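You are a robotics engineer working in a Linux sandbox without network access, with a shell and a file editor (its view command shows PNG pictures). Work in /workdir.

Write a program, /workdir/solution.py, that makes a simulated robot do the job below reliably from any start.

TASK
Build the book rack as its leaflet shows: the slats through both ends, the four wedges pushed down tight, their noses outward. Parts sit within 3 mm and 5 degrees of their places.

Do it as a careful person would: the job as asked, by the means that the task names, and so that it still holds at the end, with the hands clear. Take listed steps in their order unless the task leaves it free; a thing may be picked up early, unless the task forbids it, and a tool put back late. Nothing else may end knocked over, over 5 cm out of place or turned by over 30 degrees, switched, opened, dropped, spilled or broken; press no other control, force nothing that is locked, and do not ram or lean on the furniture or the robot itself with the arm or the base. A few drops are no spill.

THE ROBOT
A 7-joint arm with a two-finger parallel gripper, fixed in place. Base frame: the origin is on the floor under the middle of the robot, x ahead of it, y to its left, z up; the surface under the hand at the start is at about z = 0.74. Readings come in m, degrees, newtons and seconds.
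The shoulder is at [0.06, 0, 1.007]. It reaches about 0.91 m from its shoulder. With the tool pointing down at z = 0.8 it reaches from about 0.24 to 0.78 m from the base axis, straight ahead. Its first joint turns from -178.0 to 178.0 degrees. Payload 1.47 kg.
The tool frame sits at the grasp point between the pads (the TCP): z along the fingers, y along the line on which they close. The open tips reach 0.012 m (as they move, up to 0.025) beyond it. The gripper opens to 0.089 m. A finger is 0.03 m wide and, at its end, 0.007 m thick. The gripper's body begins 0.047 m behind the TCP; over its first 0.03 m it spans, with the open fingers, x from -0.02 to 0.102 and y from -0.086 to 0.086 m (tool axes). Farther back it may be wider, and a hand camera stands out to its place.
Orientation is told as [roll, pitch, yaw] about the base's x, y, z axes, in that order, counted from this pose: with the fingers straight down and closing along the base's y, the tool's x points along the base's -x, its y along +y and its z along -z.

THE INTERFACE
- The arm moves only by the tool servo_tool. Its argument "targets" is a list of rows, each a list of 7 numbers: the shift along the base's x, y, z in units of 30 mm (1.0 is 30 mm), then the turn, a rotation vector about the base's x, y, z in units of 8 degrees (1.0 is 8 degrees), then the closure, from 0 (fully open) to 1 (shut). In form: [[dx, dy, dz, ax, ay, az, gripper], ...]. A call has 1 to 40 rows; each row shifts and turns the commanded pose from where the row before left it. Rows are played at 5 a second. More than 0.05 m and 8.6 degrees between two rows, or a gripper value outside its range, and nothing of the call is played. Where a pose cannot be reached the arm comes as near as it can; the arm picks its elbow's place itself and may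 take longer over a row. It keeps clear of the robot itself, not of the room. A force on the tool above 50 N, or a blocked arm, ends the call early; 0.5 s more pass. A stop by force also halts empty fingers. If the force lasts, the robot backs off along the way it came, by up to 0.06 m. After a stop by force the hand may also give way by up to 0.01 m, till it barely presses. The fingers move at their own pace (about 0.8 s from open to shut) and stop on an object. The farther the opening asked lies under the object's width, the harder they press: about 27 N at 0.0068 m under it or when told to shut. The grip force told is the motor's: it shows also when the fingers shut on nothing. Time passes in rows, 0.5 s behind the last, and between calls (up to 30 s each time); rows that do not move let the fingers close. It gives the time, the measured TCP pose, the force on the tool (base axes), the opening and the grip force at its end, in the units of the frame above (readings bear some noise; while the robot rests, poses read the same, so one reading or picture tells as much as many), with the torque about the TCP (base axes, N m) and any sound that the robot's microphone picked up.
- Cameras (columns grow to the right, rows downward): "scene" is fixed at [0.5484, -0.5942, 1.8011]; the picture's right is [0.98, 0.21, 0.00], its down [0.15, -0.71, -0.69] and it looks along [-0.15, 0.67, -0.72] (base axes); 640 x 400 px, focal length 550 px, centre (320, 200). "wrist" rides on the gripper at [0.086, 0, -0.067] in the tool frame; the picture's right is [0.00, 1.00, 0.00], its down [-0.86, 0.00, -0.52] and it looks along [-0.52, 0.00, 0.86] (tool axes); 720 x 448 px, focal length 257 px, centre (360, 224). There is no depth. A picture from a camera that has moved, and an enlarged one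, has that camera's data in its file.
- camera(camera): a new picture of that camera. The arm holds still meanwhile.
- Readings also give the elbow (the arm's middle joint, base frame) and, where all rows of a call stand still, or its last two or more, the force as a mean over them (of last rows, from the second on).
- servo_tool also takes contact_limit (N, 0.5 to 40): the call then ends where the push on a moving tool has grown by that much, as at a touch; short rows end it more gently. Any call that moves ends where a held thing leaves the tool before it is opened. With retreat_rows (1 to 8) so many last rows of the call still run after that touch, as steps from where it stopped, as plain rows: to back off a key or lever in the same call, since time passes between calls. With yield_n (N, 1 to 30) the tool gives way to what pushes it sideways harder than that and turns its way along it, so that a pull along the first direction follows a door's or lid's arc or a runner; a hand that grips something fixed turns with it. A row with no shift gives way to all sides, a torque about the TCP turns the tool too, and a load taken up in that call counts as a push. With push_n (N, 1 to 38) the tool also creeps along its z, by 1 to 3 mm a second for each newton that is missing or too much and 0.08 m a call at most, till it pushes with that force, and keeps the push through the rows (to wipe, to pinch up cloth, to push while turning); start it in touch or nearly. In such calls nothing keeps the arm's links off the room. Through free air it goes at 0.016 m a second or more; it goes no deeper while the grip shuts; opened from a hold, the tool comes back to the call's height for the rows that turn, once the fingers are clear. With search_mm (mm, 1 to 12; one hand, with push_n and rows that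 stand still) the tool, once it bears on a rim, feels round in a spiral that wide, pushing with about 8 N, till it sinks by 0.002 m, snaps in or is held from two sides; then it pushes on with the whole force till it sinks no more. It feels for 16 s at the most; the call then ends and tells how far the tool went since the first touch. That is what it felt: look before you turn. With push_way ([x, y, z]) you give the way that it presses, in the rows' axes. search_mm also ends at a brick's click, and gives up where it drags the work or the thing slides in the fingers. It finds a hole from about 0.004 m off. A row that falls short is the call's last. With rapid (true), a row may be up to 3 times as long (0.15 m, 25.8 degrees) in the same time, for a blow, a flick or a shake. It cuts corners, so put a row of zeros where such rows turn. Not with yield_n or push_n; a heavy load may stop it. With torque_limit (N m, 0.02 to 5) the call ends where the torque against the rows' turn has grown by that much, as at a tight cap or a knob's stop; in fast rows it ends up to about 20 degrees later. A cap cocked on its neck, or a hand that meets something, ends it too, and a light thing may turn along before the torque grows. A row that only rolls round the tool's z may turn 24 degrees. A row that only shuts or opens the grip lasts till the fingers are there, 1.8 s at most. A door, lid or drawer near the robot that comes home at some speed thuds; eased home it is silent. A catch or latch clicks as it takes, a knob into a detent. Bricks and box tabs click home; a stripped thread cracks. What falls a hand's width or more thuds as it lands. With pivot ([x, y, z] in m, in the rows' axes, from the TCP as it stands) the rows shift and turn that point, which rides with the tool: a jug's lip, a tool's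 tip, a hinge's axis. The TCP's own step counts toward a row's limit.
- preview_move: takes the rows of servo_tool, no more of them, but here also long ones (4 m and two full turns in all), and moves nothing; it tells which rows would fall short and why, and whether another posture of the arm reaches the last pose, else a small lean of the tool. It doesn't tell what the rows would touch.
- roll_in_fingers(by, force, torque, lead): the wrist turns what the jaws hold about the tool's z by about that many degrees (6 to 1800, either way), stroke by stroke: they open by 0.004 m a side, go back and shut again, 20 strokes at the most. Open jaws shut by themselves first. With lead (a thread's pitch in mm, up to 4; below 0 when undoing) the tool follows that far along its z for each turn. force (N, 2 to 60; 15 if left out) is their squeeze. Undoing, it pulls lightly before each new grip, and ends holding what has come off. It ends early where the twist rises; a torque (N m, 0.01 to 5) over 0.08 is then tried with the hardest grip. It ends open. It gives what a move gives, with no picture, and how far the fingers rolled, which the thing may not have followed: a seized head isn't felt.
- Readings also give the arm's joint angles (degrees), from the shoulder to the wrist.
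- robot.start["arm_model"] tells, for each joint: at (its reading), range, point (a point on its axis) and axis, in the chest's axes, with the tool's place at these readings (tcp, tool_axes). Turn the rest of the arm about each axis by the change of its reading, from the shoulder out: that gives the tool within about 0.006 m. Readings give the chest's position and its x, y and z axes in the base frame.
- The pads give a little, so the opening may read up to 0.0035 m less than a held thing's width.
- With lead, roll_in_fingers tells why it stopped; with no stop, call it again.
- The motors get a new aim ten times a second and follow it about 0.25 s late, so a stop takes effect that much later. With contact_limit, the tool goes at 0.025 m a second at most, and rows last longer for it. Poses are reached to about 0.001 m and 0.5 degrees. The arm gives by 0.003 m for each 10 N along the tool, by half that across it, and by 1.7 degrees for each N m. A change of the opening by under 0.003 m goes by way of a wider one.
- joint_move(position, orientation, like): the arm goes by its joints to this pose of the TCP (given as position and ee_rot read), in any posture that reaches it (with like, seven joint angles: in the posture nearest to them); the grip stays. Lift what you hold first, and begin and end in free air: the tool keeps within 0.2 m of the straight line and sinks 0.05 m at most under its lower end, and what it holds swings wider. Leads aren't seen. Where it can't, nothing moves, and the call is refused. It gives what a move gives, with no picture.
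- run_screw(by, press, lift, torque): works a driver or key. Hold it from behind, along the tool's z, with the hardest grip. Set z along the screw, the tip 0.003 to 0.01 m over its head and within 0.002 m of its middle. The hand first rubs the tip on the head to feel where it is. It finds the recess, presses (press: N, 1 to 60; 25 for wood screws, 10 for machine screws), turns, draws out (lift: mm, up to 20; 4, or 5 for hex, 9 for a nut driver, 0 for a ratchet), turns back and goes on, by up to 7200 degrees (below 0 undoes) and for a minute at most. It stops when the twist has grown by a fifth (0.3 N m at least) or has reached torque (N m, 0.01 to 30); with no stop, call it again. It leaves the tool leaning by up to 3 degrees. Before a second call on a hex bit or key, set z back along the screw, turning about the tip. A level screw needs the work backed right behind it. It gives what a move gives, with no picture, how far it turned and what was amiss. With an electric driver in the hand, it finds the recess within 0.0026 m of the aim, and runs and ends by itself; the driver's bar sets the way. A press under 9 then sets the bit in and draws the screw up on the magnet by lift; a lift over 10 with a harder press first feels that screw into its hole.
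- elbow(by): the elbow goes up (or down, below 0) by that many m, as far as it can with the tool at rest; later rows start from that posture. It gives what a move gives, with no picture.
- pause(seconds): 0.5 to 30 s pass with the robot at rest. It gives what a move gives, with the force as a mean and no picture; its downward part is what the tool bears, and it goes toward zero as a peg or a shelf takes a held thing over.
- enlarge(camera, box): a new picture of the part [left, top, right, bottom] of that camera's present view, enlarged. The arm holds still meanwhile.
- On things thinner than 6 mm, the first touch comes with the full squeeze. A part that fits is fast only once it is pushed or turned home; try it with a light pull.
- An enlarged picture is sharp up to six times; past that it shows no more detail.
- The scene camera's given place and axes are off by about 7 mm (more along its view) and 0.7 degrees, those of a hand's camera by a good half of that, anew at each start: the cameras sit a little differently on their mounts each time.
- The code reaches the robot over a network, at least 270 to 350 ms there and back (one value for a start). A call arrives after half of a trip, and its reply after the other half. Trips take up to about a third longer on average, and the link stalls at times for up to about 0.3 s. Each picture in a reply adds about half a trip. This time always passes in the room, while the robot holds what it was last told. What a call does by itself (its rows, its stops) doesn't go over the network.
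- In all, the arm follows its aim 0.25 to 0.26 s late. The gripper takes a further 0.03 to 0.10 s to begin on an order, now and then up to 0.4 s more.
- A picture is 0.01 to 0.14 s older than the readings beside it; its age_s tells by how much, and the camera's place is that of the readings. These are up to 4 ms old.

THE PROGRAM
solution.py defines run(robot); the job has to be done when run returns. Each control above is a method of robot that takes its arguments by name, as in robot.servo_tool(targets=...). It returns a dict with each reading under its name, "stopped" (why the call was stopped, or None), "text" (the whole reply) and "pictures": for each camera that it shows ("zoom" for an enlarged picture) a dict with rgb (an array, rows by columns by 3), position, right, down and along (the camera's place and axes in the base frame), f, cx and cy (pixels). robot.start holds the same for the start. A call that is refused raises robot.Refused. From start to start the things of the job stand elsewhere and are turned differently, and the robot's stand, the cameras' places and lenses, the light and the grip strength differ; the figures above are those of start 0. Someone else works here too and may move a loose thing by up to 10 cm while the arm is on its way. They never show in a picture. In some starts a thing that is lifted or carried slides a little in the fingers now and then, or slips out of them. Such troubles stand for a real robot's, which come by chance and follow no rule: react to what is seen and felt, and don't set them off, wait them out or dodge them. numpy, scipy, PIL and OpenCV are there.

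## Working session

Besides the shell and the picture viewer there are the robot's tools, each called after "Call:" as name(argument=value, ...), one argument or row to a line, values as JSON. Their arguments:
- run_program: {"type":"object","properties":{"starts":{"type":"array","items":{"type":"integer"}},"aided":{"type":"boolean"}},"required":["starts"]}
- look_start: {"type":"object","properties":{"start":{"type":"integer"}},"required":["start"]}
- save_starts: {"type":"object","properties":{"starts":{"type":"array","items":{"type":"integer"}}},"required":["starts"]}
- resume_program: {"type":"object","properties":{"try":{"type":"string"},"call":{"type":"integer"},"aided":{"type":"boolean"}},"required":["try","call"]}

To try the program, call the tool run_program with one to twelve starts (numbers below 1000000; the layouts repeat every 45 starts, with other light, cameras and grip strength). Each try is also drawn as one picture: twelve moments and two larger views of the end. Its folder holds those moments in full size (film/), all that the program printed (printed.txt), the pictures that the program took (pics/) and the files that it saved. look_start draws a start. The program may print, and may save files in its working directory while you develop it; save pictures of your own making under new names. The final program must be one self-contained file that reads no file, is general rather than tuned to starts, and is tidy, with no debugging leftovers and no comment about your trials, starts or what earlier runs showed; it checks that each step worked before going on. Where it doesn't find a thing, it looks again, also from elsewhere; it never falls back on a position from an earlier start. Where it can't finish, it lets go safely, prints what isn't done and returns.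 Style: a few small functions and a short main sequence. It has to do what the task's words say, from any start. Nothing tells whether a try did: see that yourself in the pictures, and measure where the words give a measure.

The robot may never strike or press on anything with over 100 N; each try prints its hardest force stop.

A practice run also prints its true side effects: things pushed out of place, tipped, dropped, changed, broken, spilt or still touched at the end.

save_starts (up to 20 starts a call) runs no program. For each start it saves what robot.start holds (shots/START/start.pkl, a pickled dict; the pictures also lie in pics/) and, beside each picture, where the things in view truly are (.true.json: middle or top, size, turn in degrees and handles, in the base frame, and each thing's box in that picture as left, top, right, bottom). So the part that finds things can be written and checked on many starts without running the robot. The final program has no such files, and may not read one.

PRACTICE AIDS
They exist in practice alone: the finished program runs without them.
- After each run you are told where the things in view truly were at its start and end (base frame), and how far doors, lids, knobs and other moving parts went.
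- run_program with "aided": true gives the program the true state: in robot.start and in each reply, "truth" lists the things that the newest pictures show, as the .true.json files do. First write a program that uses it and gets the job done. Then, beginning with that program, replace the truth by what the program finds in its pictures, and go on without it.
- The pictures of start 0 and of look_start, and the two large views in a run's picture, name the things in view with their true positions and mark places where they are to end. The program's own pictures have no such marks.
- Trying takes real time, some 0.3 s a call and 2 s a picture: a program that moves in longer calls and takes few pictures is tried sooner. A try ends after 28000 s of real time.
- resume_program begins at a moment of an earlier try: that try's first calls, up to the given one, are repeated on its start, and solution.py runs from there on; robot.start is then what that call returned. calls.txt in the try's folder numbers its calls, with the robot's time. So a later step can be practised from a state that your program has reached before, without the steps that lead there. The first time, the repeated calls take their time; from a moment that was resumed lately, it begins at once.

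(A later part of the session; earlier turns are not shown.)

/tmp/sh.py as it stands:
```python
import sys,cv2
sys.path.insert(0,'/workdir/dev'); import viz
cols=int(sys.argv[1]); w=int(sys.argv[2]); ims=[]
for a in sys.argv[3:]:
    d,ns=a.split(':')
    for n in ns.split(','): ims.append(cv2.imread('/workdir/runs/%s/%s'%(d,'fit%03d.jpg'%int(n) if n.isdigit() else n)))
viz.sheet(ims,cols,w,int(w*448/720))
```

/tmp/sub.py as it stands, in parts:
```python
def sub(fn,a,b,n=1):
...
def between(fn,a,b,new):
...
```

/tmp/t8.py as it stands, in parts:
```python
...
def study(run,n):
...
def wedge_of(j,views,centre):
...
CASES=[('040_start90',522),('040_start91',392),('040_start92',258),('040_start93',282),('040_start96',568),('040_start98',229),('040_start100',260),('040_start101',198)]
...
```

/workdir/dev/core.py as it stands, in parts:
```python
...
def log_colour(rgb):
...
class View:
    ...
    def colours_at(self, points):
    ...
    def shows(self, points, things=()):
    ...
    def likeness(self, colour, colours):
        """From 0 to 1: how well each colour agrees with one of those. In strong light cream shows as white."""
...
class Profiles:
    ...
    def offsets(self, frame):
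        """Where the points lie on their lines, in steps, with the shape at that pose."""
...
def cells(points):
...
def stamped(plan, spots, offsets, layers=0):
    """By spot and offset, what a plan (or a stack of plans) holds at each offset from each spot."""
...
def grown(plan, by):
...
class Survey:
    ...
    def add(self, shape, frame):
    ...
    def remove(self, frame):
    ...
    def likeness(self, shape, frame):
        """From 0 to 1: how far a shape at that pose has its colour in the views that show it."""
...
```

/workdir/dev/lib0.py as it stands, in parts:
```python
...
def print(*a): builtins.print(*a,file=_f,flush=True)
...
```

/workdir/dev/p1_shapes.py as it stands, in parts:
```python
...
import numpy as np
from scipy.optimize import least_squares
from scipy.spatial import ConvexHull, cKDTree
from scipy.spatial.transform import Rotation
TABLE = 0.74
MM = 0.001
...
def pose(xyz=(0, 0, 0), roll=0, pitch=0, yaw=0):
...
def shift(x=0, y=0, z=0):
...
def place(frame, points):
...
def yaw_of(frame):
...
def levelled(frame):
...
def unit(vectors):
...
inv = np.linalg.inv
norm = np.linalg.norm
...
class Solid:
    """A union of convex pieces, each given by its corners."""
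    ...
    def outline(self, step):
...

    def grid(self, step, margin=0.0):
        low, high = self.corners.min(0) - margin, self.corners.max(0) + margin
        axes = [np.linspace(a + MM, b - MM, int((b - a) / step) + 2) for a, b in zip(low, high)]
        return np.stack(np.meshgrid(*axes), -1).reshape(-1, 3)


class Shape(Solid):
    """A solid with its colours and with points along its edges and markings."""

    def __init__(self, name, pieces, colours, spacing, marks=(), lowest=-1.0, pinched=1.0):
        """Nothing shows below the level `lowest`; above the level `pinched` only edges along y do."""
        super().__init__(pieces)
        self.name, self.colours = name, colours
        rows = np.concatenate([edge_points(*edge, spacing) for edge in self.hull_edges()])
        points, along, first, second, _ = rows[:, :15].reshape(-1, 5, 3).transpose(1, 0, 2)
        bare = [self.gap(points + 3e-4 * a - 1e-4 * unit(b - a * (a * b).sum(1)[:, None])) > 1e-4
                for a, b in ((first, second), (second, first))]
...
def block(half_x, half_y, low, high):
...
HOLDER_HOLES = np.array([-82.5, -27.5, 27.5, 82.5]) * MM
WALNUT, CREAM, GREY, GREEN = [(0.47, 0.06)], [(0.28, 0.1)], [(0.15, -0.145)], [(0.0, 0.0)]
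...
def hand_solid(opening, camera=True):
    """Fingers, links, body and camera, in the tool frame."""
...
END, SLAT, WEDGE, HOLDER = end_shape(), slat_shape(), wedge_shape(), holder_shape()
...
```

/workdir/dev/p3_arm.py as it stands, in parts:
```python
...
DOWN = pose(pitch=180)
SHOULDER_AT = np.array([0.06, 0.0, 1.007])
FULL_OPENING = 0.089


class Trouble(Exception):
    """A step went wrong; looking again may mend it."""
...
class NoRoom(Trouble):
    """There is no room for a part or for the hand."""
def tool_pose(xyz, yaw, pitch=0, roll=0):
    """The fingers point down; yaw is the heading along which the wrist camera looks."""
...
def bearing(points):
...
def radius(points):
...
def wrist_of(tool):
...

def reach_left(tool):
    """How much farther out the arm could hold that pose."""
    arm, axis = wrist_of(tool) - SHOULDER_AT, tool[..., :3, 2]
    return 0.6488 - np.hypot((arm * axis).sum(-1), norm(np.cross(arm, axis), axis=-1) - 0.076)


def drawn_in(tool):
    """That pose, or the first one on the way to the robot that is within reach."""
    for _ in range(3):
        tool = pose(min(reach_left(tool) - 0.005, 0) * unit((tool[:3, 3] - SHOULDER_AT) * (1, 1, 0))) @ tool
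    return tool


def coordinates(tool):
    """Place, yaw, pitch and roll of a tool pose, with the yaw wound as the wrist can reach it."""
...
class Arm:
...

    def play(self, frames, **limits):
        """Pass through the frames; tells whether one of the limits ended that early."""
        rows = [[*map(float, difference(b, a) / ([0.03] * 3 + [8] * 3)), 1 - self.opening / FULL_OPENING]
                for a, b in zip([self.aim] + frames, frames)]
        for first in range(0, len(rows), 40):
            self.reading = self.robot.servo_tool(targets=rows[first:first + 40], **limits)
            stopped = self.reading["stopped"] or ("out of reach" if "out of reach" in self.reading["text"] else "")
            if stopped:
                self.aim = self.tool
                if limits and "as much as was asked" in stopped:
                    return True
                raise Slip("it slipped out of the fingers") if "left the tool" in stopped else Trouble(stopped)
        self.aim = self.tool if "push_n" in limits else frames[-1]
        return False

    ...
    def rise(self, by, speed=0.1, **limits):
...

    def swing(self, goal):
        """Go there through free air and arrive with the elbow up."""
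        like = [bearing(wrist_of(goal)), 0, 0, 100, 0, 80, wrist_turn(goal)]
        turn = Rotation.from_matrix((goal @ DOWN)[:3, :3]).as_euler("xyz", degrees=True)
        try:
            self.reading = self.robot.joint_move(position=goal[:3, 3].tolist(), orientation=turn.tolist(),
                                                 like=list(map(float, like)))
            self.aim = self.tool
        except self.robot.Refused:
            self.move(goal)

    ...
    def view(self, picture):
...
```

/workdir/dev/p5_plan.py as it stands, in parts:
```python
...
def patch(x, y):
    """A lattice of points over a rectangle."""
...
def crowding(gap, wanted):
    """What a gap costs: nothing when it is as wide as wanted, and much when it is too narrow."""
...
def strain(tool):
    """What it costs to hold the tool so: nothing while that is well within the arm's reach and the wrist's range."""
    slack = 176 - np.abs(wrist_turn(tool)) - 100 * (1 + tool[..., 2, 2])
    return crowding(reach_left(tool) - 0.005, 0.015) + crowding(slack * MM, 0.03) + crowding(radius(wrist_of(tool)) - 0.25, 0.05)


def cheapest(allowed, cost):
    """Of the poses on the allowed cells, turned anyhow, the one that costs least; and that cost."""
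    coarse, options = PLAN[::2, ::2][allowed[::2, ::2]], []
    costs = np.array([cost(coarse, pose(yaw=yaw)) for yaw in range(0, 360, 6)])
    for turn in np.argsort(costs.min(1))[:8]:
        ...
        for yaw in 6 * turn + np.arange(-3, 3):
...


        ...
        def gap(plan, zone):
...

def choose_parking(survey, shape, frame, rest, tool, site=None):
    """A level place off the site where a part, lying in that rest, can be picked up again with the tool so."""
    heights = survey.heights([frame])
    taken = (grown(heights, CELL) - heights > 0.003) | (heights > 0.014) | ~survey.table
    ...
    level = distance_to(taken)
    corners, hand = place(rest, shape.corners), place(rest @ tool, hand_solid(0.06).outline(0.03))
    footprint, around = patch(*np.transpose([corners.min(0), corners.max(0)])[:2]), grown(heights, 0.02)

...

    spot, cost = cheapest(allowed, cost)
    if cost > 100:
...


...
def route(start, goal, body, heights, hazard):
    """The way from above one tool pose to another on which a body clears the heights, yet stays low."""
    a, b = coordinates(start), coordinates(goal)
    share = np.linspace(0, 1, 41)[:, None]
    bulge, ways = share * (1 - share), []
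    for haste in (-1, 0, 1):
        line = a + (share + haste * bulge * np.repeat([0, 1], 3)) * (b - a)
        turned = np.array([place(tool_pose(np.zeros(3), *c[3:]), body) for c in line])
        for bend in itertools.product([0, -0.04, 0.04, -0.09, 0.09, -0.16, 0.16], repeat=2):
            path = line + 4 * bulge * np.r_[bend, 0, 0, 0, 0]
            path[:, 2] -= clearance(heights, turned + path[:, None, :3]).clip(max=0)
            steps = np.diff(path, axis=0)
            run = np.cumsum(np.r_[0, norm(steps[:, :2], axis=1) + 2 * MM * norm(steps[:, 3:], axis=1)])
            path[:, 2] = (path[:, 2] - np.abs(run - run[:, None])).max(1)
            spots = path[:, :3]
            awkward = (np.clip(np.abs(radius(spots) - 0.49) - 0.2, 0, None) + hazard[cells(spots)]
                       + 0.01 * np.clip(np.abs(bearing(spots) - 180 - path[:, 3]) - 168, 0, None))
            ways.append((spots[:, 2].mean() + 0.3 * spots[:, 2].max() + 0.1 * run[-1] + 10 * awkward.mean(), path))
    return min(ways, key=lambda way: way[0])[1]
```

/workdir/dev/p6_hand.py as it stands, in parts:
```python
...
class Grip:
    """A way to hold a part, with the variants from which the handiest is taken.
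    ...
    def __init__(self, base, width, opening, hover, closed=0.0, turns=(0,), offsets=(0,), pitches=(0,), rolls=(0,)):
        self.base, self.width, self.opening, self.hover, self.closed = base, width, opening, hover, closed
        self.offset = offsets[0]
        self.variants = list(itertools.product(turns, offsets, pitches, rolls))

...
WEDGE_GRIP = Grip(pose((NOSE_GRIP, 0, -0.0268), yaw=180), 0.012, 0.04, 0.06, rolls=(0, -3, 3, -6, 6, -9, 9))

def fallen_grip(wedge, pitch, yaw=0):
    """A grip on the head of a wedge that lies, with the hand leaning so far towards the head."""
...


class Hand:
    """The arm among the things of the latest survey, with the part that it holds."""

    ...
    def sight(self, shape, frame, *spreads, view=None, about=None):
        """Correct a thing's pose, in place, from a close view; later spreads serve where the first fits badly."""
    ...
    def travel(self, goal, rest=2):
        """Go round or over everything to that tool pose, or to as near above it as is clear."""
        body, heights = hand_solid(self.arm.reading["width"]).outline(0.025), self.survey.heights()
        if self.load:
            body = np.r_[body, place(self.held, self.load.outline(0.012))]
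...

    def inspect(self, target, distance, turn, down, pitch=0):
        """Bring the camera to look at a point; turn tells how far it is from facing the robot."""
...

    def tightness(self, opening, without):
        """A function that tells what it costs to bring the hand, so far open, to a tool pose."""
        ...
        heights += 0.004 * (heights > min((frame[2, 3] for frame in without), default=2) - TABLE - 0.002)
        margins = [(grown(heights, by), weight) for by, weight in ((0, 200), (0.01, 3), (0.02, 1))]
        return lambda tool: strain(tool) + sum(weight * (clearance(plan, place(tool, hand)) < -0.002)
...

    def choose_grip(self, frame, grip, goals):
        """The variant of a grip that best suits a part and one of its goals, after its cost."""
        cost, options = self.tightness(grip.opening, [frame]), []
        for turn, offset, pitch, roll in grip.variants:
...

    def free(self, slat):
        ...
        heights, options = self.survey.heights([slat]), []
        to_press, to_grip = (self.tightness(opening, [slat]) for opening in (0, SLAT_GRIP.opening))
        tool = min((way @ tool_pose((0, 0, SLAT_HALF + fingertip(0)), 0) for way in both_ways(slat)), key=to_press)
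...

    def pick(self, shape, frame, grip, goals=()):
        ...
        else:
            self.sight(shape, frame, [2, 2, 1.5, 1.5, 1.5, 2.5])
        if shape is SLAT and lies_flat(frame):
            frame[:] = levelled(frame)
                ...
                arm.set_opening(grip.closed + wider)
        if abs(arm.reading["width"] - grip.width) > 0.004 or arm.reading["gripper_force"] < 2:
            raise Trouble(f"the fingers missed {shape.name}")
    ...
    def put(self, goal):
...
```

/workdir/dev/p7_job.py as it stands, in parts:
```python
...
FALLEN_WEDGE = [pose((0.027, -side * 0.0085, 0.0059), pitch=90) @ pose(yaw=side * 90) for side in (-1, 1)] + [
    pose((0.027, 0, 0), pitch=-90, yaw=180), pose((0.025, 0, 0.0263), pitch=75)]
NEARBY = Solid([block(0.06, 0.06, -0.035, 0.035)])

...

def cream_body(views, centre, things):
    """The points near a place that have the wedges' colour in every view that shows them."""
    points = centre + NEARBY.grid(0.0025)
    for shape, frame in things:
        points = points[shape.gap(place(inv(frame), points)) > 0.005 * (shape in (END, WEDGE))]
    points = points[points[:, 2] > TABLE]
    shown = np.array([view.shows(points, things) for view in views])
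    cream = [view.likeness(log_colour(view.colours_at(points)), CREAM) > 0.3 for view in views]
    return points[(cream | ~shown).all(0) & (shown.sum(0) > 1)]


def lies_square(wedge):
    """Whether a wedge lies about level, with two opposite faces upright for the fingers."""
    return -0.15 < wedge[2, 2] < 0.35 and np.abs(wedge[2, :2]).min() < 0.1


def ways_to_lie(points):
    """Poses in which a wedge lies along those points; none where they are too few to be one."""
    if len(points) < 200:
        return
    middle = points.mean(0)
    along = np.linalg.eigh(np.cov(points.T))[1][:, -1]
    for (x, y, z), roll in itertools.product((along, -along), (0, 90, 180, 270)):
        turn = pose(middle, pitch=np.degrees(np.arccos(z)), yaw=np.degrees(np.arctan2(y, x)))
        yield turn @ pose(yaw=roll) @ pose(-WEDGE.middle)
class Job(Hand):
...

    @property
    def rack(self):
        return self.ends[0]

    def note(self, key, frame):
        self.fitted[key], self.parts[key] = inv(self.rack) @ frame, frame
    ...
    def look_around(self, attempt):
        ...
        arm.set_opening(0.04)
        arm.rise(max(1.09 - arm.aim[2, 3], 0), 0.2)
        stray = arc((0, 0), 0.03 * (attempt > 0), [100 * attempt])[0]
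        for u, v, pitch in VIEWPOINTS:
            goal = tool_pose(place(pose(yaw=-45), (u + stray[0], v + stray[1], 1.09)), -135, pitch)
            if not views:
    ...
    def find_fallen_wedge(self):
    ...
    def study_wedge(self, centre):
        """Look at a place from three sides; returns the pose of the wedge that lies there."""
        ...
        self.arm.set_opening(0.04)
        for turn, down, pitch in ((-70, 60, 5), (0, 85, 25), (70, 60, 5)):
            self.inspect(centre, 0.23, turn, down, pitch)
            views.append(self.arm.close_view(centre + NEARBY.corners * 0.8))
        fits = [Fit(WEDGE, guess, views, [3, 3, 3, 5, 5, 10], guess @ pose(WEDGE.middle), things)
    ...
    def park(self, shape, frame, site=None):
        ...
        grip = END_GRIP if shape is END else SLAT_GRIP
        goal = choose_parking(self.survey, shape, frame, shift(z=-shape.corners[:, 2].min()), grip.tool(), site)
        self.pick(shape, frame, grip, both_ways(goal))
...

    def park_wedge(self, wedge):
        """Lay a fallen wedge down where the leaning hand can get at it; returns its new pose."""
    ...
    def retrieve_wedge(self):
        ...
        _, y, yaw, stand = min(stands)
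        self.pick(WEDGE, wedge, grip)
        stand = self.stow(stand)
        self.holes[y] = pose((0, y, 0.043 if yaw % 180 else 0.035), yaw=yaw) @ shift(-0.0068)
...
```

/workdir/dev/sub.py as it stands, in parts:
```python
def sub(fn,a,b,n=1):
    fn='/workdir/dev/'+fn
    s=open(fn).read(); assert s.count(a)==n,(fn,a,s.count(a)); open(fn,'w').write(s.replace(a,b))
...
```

View /tmp/m.png

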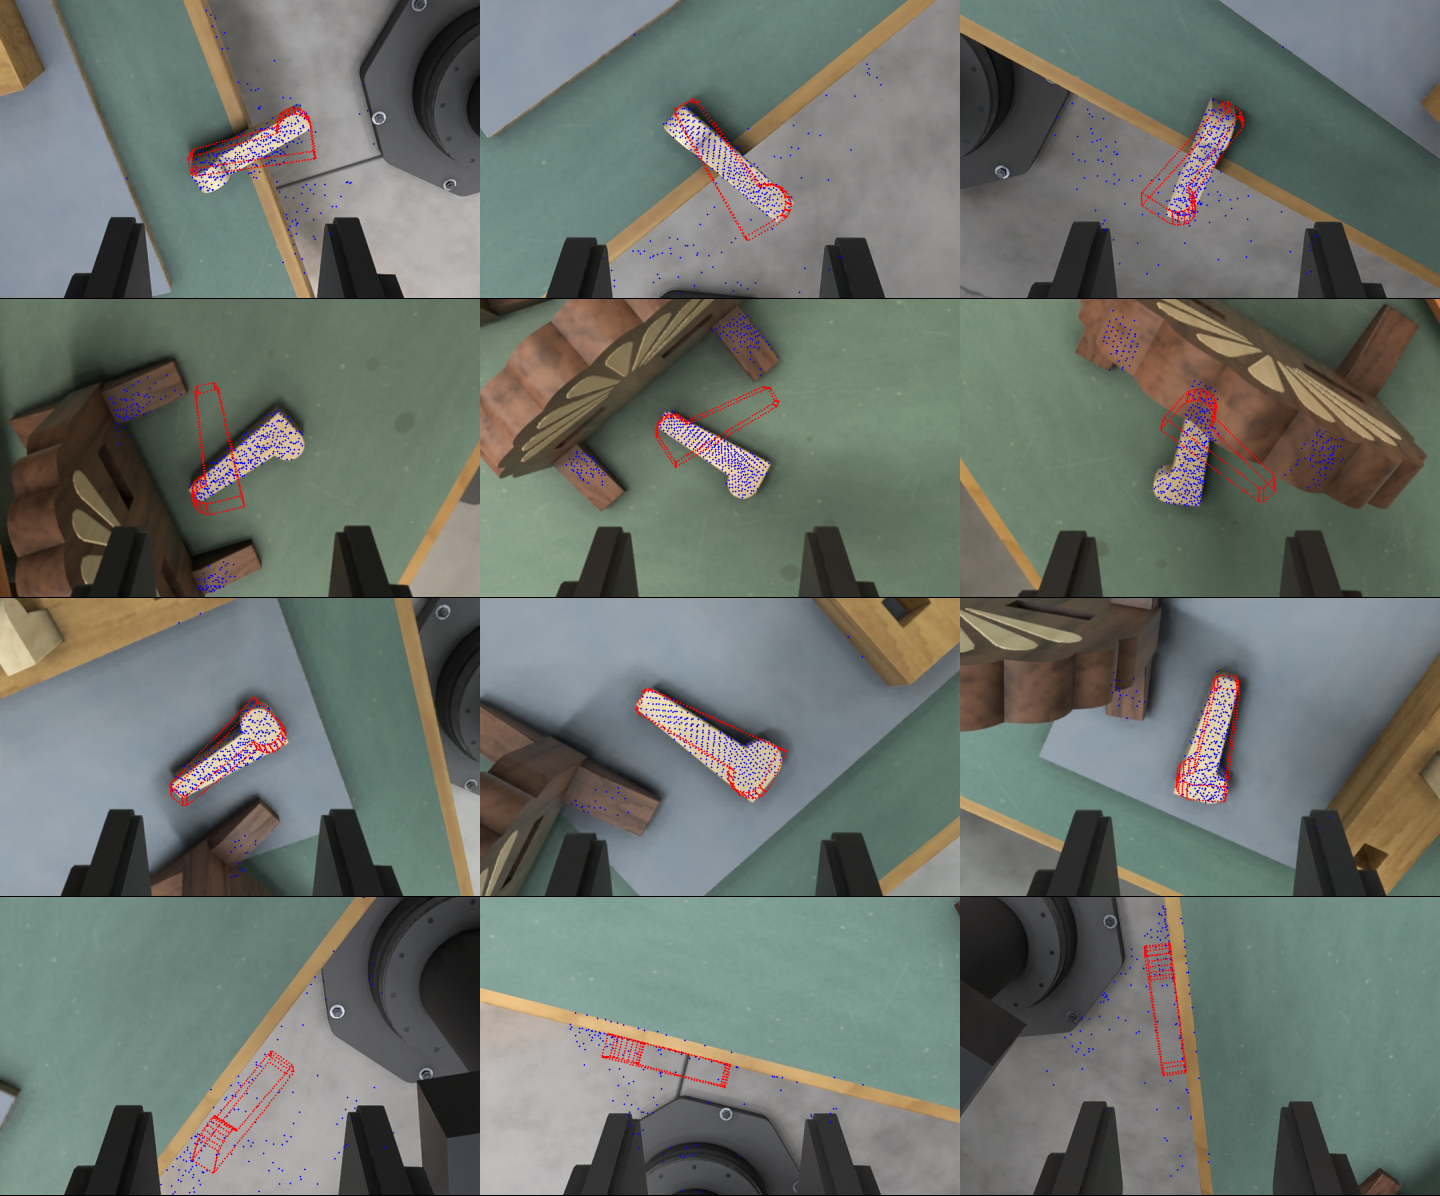

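```bash
cd /workdir/runs; grep -E "holder 0|> stow|> feed|a wedge 0.[5-9]|PRINT|held:" 040_start94/log.txt | grep -v -E "survey|studied" | sed -n '12,30p' | cut -c1-150; rm -f /tmp/m.png; python3 /tmp/sh.py 3 480 040_start94:52,53,54
```

```text
   held: width 0.0247 grip 25.4 [-18.2 12. 14.9 135.3 -0.3 -90.3]
  > stow [507.3 33.8 814.9 0. 0. -29.3] c237
   fit 54 a wedge 0.54 off [-0.1 -0.1 2.4 0.8 0. 0. ] pose [508.1 35.1 862.2 0.5 0. -29.4]
   > feed [507.3 33.8 847.9 0. 0. -29.3] c241
   > feed [509.1 32.8 847.9 0. 0. -29.3] c251
   > feed [505.6 34.8 847.9 0. 0. -29.3] c263
   > feed [508.8 36.4 847.9 0. 0. -29.3] c277
   > feed [505.9 31.2 847.9 0. 0. -29.3] c288
PRINT the first wedge: the wedge does not go into the holder
   fit 55 a wedge 0.58 off [-1.1 -0.6 2.6 0.4 0.8 0.2] pose [470.8 100.6 772.4 -89.5 -0.4 147. ]
   fit 60 the wedges' holder 0.50 off [-0.1 1.9 0.2 -0. -0.1 0. ] pose [553.2 102.9 779.8 -0.1 -0.1 -29.3]
   fit 61 a wedge 0.72 off [-0.1 -3.4 0.4 -0.1 -0.2 -1.3] pose [471.2 105.7 759.4 -90.2 -0.9 146.4]
   held: width 0.0247 grip 26.3 [-18.3 12. 14.9 134.8 -0.2 -90.2]
  > stow [507.8 33.7 814.8 0. 0. -29.3] c351
   fit 62 a wedge 0.57 off [-0.4 -0.2 1.8 0.5 0.3 0.1] pose [507.2 35.3 860.9 0.2 0.1 -29.1]
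   > feed [507.8 33.7 847.8 0. 0. -29.3] c355
   > feed [509.5 32.8 847.8 0. 0. -29.3] c366
   > feed [506.1 34.7 847.8 0. 0. -29.3] c377
   > feed [509.3 36.4 847.8 0. 0. -29.3] c391
```

View /tmp/m.png

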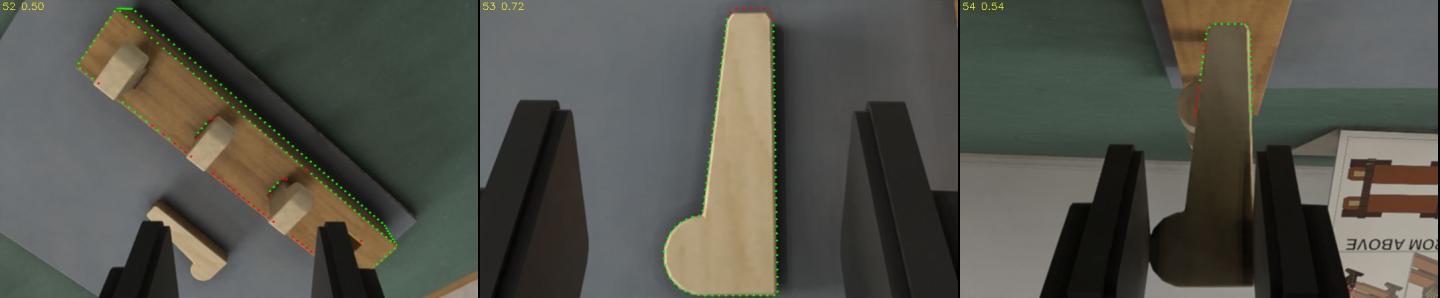

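```bash
cd /workdir/dev; cat > /tmp/e3.py <<'E'
import sys; sys.path.insert(0,'/workdir/dev')
from sub import *
sub('p1_shapes.py','from scipy.optimize','from scipy import ndimage\nfrom scipy.optimize')
sub('p1_shapes.py','import ConvexHull, cKDTree','import ConvexHull')
between('p1_shapes.py','''    def grid(self, step, margin=0.0):''','''

class Shape(Solid)''','''    def grid(self, step, margin=0.0):
        low, high = self.corners.min(0) - margin, self.corners.max(0) + margin
        axes = [np.linspace(a + MM, b - MM, int((b - a) / step) + 2) for a, b in zip(low, high)]
        return np.stack(np.meshgrid(*axes), -1).reshape(-1, 3)
''')
between('p3_arm.py','''def reach_left(tool):''','''def drawn_in(tool):''','''def span_of(tool):
    """From the shoulder to the far end of the forearm."""
    arm, axis = wrist_of(tool) - SHOULDER_AT, tool[..., :3, 2]
    return arm - 0.076 * unit(arm - axis * (arm * axis).sum(-1, keepdims=True))


def reach_left(tool):
    """How much farther out the arm could hold that pose."""
    return UPPER_ARM + FOREARM - norm(span_of(tool), axis=-1)


def wrist_bend(tool):
    """The sine of the angle by which the fingers point below the forearm. Near 0 the wrist turns over."""
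    span, axis = span_of(tool), tool[..., :3, 2]
    length = norm(span, axis=-1)
    slope = (np.arccos(((FOREARM ** 2 + length ** 2 - UPPER_ARM ** 2) / (2 * FOREARM * length)).clip(-1, 1))
             - np.arcsin(span[..., 2] / length) + np.radians(12.75))
    return -np.sin(slope) * (axis * unit(span * (1, 1, 0))).sum(-1) - np.cos(slope) * axis[..., 2]


''')
sub('p3_arm.py','''FULL_OPENING = 0.089
''','''UPPER_ARM, FOREARM = 0.2977, 0.3511
FULL_OPENING = 0.089
LOOKOUT = 1.09      # a height of the tool that is well clear of everything
''')
between('p3_arm.py','''    def swing(self, goal):''','''        like = [''','''    def swing(self, goal):
        """Rise, go there through free air and arrive with the arm untwisted."""
        with contextlib.suppress(Trouble):
            self.rise(max(LOOKOUT - self.aim[2, 3], 0), 0.2)
''')
sub('p3_arm.py','''    def play(self, frames''','''    @property
    def twisted(self):
        return abs(self.reading["joint angles"][2]) > 35

    def play(self, frames''')
sub('p7_job.py','''        arm.rise(max(1.09 - arm.aim[2, 3], 0), 0.2)
''','')
sub('p7_job.py','v + stray[1], 1.09))','v + stray[1], LOOKOUT))')
between('p5_plan.py','''    return crowding(reach_left(tool)''','''

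def cheapest''','''    return (crowding(reach_left(tool) - 0.005, 0.015) + crowding(slack * MM, 0.03)
            + crowding(radius(wrist_of(tool)) - 0.25, 0.05) + crowding(0.1 * wrist_bend(tool) - 0.01, 0.03))
''')
between('p5_plan.py','''def choose_parking(''','''    heights = survey''','''def choose_parking(survey, shape, frame, rest, tools, site=None):
    """A level place off the site where a part, lying in that rest, can be held with each of those tool poses."""
''')
between('p5_plan.py','''    corners, hand = place(rest''','''    spot, cost = cheapest(allowed''','''    corners, hand = place(rest, shape.corners), hand_solid(0.06).outline(0.03)
    footprint, around = patch(*np.transpose([corners.min(0), corners.max(0)])[:2]), grown(heights, 0.02)

    def cost(spots, turn):
        total = crowding(stamped(level, spots, place(turn, footprint)).min(1), 0.025)
        for tool in turn @ rest @ np.array(tools):
            body, poses = place(tool, hand), np.tile(shift(z=TABLE) @ tool, (len(spots), 1, 1))
            poses[:, :3, 3] += spots
            room = (body[:, 2] + heights[cells(spots)][:, None] - stamped(around, spots, body)).min(1)
            total += 1000 * (room < -0.002) + 2 * strain(poses)
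        return total + norm((spots - frame[:3, 3])[:, :2], axis=1)

''')
between('p5_plan.py','''    """The way from above one tool pose''','''        for bend in itertools''','''    """The way from above one tool pose to another on which a body clears the heights, yet stays low.

    A hand that leans much is upright while it turns.
    """
    a, b = coordinates(start), coordinates(goal)
    share, power = np.linspace(0, 1, 41)[:, None], max(1, np.abs(np.r_[a[4:], b[4:]]).max() / 8)
    bulge, ways = share * (1 - share), []
    for haste in (-1, 0, 1):
        line = a + (share + haste * bulge * np.repeat([0, 1], 3)) * (b - a)
        if power > 1.5:
            line[:, 4:] = a[4:] * (1 - share) ** power + b[4:] * share ** power
        tools = np.array([tool_pose(c[:3], *c[3:]) for c in line])
        turned = body @ tools[:, :3, :3].transpose(0, 2, 1)
''')
sub('p5_plan.py','''            spots = path[:, :3]
''','''            spots = tools[:, :3, 3] = path[:, :3]
''')
sub('p5_plan.py','''- 168, 0, None))
''','''- 168, 0, None)
                       + np.clip(0.25 - wrist_bend(tools), 0, None))
''')
between('p6_hand.py','''def fallen_grip(''','''class Hand:''','''def heading(wedge):
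    """Where the head of a wedge that lies points to."""
    return yaw_of(wedge @ pose(pitch=-90))


def fallen_grip(wedge, pitch, yaw=0, along=0.018, height=MM):
    """A grip on a wedge that lies: so far from its middle towards its head, with the hand so turned and leaning."""
    axes = pose(place(wedge, WEDGE.middle), yaw=heading(wedge)) @ pose((along, 0, 0), yaw=yaw)
    x, y, z = place(inv(axes) @ wedge, WEDGE.corners).T
    ground = place(inv(axes) @ wedge, WEDGE.cloud)
    ground = ground[np.abs(ground[:, 0]) < 0.008, 2].min() - MM
    base = axes @ shift(-0.011 * np.sign(pitch), (y.min() + y.max()) / 2, ground + height)
    return Grip(inv(wedge) @ base, np.ptp(y), np.ptp(y) + 0.012, 0.06, pitches=[pitch])


''')
sub('p6_hand.py','''    x, y, z = place(inv(axes) @ wedge, WEDGE.corners).T
    ground = place(inv(axes) @ wedge, WEDGE.cloud)
    ground = ground[np.abs(ground[:, 0]) < 0.008, 2].min() - MM
    base = axes @ shift(-0.011 * np.sign(pitch), (y.min() + y.max()) / 2, ground + height)
''','''    x, y, z = place(inv(axes) @ wedge, WEDGE.points).T
    base = axes @ shift(-0.011 * np.sign(pitch), (y.min() + y.max()) / 2, z[np.abs(x) < 0.008].min() + height)
''')
sub('p6_hand.py','''        body, heights = hand_solid(self.arm.reading["width"]).outline(0.025), self.survey.heights()
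''','''        if self.arm.twisted and not self.load:
            self.arm.swing(tool_pose((*place(pose(yaw=bearing(goal[:3, 3])), (0.5, 0, 0))[:2], LOOKOUT), yaw_of(goal @ DOWN)))
        body, heights = hand_solid(self.arm.reading["width"]).outline(0.025), self.survey.heights()
''')
sub('p6_hand.py','''            self.arm.swing(tool_pose((*place(pose(yaw=bearing(goal[:3, 3])), (0.5, 0, 0))[:2], LOOKOUT), yaw_of(goal @ DOWN)))
''','''            self.arm.swing(drawn_in(tool_pose((*goal[:2, 3], LOOKOUT), yaw_of(goal @ DOWN))))
''')
between('p6_hand.py','''    def tightness(self, opening, without):''','''        margins = [''','''    def tightness(self, opening, frame=None):
        """A function that tells what it costs to bring the hand, so far open, to a tool pose at that thing."""
        hand, heights = hand_solid(opening).outline(0.012), self.survey.heights([frame])
        for shape, other in self.survey.things:
            if other is frame:
                heights += 0.004 * (heights > place(frame, shape.middle)[2] - TABLE - 0.002)
''')
sub('p6_hand.py','self.tightness(grip.opening, [frame])','self.tightness(grip.opening, frame)')
sub('p6_hand.py','self.tightness(opening, [slat])','self.tightness(opening, slat)')
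sub('p6_hand.py','''        else:
            self.sight(shape, frame, [2, 2, 1.5''','''        elif shape is not WEDGE:
            self.sight(shape, frame, [2, 2, 1.5''')
sub('p6_hand.py','''        if abs(arm.reading["width"] - grip.width) > 0.004 or arm''','''        if not 0.5 * grip.width < arm.reading["width"] < grip.width + 0.004 or arm''')
sub('p7_job.py','grip.tool(), site)','[grip.tool()], site)')
between('p7_job.py','''def cream_body(''','''def ways_to_lie(points):''','''def cream_body(views, centre, things):
    """The largest lump of points near a place that have the wedges' colour in every view that shows them."""
    points = centre + NEARBY.reshape(-1, 3)
    shown = np.array([view.shows(points, things) for view in views])
    cream = [view.likeness(log_colour(view.colours_at(points)), CREAM) > 0.4 for view in views]
    inside = (cream | ~shown).all(0) & (shown.sum(0) > 1) & (points[:, 2] > TABLE)
    for shape, frame in things:
        if shape in (END, WEDGE):
            inside[inside] = shape.gap(place(inv(frame), points[inside])) > 0.004
    lumps = ndimage.label(ndimage.binary_opening(inside.reshape(NEARBY.shape[:3])))[0].ravel()
    return points[lumps == 1 + np.bincount(lumps, minlength=2)[1:].argmax()]


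def bedded(wedge):
    """The pose near that one in which a wedge lies flat on the table or on a board, or None."""
    for ground, rest in itertools.product((0, 0.009), FALLEN_WEDGE):
        flat = pose((0, 0, TABLE + ground), yaw=heading(wedge)) @ rest
        flat[:2, 3] += place(wedge - flat, WEDGE.middle)[:2]
        if norm(place(wedge - flat, WEDGE.corners), axis=1).max() < 0.004:
            return flat
    return None


''')
sub('p7_job.py','''NEARBY = Solid([block(0.06, 0.06, -0.035, 0.035)])''','''NEARBY = np.moveaxis(np.mgrid[-60:60:2.5, -60:60:2.5, -35:35:2.5], 0, -1) * MM''')
sub('p7_job.py','''((-70, 60, 5), (0, 85, 25), (70, 60, 5))''','''((-90, 60, 0), (0, 60, 0), (90, 85, 25))''')
sub('p7_job.py','''centre + NEARBY.corners * 0.8''','''centre + block(0.05, 0.05, -0.02, 0.02)''')
between('p7_job.py','''    def park_wedge(self, wedge):''','''        self.pick(WEDGE, wedge, grip)
        stand = self.stow''','''    def lifting_grip(self, wedge):
        """The handiest grip from above on a fallen wedge, after its cost."""
        options = []
        for (yaw, along), pitch, height in itertools.product(LIFTING_PLACES, (0, -25, 25), (2 * MM, 6 * MM)):
            grip = fallen_grip(wedge, pitch, yaw, along, height)
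            options.append((self.choose_grip(wedge, grip, [])[0] + 300 * height + 2 * (yaw % 180 > 0), grip))
        return min(options, key=lambda option: option[0])

    def park_wedge(self, wedge):
        """Lay a fallen wedge down where the leaning hand can get at it; returns its new pose."""
        cost, grip = self.lifting_grip(wedge)
        if cost > 100:
            raise NoRoom("the hand cannot get at a wedge")
        rest = pose(yaw=-heading(wedge)) @ wedge
        rest[:3, 3] -= [*place(rest, WEDGE.middle)[:2], place(rest, WEDGE.corners)[:, 2].min()]
        tools = [grip.tool(pitch=grip.pitches[0]), fallen_grip(wedge, 45, height=3 * MM).tool(pitch=45)]
        goal = choose_parking(self.survey, WEDGE, wedge, rest, tools, self.rack)
        self.pick(WEDGE, wedge, grip)
        self.survey.remove(self.put(goal))
        return self.study_wedge(place(wedge, WEDGE.middle))

    def lay_ready(self, wedge):
        """The pose of a fallen wedge once it lies flat where the leaning hand can get at it."""
        for _ in range(4):
            flat = bedded(wedge)
            if flat is not None:
                wedge[:] = flat
                if self.choose_grip(wedge, fallen_grip(wedge, 45), [])[0] < 100:
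                    return wedge
            wedge = self.park_wedge(wedge)
        raise Trouble("a wedge does not come to lie flat")

    def retrieve_wedge(self):
        """Pick a fallen wedge up with the hand leaning, and stand it in the holder."""
        self.inspect(self.holder[:3, 3], 0.25, 0, 70, 10)
        self.sight(HOLDER, self.holder, [1, 2, 0.5, 0.2, 0.2, 1])
        wedge = self.find_fallen_wedge()
        if wedge[2, 2] > 0.95:
            return self.wedges.append(wedge)
        wedge = self.lay_ready(wedge)
        grip, cost, stands = fallen_grip(wedge, 45), self.tightness(0.04, wedge), []
        for y, yaw in itertools.product(HOLDER_HOLES, (0, 90, 180, 270)):
            stand = levelled(self.holder) @ pose((0, y, 0.035), yaw=yaw) @ shift(-0.0058)
            if all(norm((stand - other)[:3, 3]) > 0.03 for other in self.wedges):
                again = min(cost(stand @ WEDGE_GRIP.tool(roll=roll)) for roll in (0, -9, 9))
                stands.append((cost(stand @ shift(z=0.011) @ grip.tool(pitch=45)) + again, y, yaw, stand))
        _, y, yaw, stand = min(stands)
''')
sub('p7_job.py','''NEARBY =''','''LIFTING_PLACES = [(90, -0.0), (270, 0.0)] + list(itertools.product((0, 180), (0.018, 0, -0.018)))
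NEARBY =''')
sub('p7_job.py','(90, -0.0), (270, 0.0)','(90, 0), (270, 0)')
sub('p6_hand.py','''        self.offset = offsets[0]
''','''        self.offset, self.pitches = offsets[0], pitches
''')
E
python3 /tmp/e3.py; python3 build.py; cat > /tmp/t10.py <<'E'
import sys; sys.path.insert(0,'/tmp')
from t8 import *
for g,q in (((350,500,918,-30,0),(62.5,-11.9)),((375,296,922,-136.7,25),(19.5,-3)),((400,300,1090,-135,22),(54.9,12))):
    t=tool_pose(np.array(g[:3])*MM,*g[3:]); print(wrist_bend(t),np.sin(np.radians(q[0]))*np.cos(np.radians(q[1])),reach_left(t))
cases=CASES+[('040_start93',199),('040_start95',250),('040_start97',246),('040_start94',205)]
for run,n in cases:
    j,views,c=study(run,n); f=wedge_of(j,views,c); w=j.survey.add(WEDGE,f.pose); flat=bedded(w)
    if flat is not None: w[:]=flat
    t=time.time(); cost,g=j.lifting_grip(w); t1=time.time()-t
    rest = pose(yaw=-heading(w)) @ w; rest[:3, 3] -= [*place(rest, WEDGE.middle)[:2], place(rest, WEDGE.corners)[:, 2].min()]
    try: goal=choose_parking(j.survey,WEDGE,w,rest,[g.tool(pitch=g.pitches[0]),fallen_grip(w,45,height=.003).tool(pitch=45)],j.rack); s='%s %.0f'%(place(goal,WEDGE.middle).round(3),heading(goal))
    except NoRoom as e: s=str(e)
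    print(run,'%.2f'%f.score,place(w,WEDGE.middle).round(3),flat is not None,'lean %.0f'%j.choose_grip(w,fallen_grip(w,45),[])[0],'lift %.1f w %.0f p %d'%(cost,g.width*1e3,g.pitches[0]),s,'%.1f %.1f s'%(t1,time.time()-t))
E
python3 /tmp/t10.py
```

```text
0.8843796665779896 0.8679480701475046 0.12256931273528715
0.3372870360648544 0.33334938853450613 0.3686721041919444
0.8085477741847252 0.8002711831403277 0.24279174488003352
040_start90 0.68 [0.615 0.288 0.75 ] False lean 28696 lift 6.6 w 64 p 0 [0.596 0.324 0.749] 133 0.7 2.4 s
040_start91 0.67 [0.496 0.257 0.758] True lean 14610 lift 0.6 w 12 p 0 [0.472 0.244 0.758] -73 0.8 2.5 s
040_start92 0.75 [0.421 0.035 0.752] False lean 31209 lift 1.6 w 25 p 0 [0.456 0.104 0.76 ] 105 0.8 2.9 s
040_start93 0.68 [0.582 0.123 0.758] True lean 11819 lift 0.8 w 12 p 0 [0.568 0.12  0.758] -77 0.7 2.3 s
040_start96 0.65 [0.67  0.358 0.758] True lean 27191 lift 1.6 w 12 p 0 [0.648 0.376 0.758] -65 0.8 2.3 s
040_start98 0.74 [0.519 0.348 0.751] True lean 14225 lift 1.6 w 12 p 0 [0.652 0.324 0.759] 123 0.7 2.2 s
040_start100 0.62 [0.52  0.383 0.746] True lean 19651 lift 4.8 w 64 p 0 [0.74  0.16  0.746] -103 0.7 1.7 s
040_start101 0.75 [0.568 0.37  0.746] True lean 27808 lift 3.6 w 64 p 0 [0.648 0.384 0.746] -85 0.6 2.6 s
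040_start93 0.68 [0.505 0.041 0.749] True lean 728 lift 0.6 w 12 p 0 [ 0.712 -0.016  0.749] -114 0.9 2.0 s
040_start95 0.65 [0.394 0.314 0.746] True lean 334 lift 5.0 w 25 p -25 [0.408 0.292 0.746] -51 1.0 2.9 s
040_start97 0.65 [0.572 0.043 0.755] True lean 2897 lift 1.6 w 25 p 0 [0.66  0.124 0.756] 93 0.5 1.8 s
040_start94 0.62 [0.463 0.101 0.755] True lean 5135 lift 0.6 w 25 p 0 [0.468 0.124 0.756] 105 0.6 2.4 s
```

```bash
cd /workdir; ls; ls dev; wc -l dev/*.py; ls runs | tail -20
```

```text
dev
mont.py
pics
runs
shots
solution.py
start0
__pycache__
build.py
core.py
exp.py
hooks.py
lens.pkl
lib0.py
meas.py
p1_shapes.py
p2_vision.py
p3_arm.py
p4_survey.py
p5_plan.py
p6_hand.py
p7_job.py
stub.py
sub.py
tabcal.pkl
tabcal.py
viz.py
     3 dev/build.py
  1726 dev/core.py
    72 dev/exp.py
   144 dev/hooks.py
    57 dev/lib0.py
    16 dev/meas.py
   265 dev/p1_shapes.py
   219 dev/p2_vision.py
   196 dev/p3_arm.py
   138 dev/p4_survey.py
   138 dev/p5_plan.py
   268 dev/p6_hand.py
   502 dev/p7_job.py
     4 dev/stub.py
     6 dev/sub.py
    66 dev/tabcal.py
    17 dev/viz.py
  3837 total
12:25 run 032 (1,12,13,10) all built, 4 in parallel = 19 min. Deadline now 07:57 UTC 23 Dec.
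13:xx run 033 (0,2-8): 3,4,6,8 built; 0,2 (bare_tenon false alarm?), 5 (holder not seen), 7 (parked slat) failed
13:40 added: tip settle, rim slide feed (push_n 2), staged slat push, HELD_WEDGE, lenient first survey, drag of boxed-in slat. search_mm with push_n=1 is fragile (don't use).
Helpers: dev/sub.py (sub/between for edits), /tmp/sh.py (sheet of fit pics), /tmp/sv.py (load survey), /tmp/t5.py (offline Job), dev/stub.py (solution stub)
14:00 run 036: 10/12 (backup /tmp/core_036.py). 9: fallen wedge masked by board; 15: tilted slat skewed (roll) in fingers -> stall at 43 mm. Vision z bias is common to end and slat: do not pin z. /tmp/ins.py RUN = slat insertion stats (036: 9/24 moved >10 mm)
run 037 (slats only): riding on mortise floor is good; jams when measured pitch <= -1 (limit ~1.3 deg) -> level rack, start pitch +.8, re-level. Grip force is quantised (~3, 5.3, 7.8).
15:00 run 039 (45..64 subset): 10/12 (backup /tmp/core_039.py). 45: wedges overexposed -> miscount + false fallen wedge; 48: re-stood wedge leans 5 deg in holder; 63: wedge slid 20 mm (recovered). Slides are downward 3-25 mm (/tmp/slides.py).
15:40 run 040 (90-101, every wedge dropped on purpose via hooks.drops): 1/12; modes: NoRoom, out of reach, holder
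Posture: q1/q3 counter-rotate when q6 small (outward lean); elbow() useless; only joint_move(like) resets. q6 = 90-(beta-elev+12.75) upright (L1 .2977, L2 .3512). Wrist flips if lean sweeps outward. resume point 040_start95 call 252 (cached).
039_start61
039_start62
039_start63
039_start64
040_start100
040_start101
040_start90
040_start91
040_start92
040_start93
040_start94
040_start95
040_start96
040_start97
040_start98
040_start99
041_start95
042_start99
043_start95
044_start95
```

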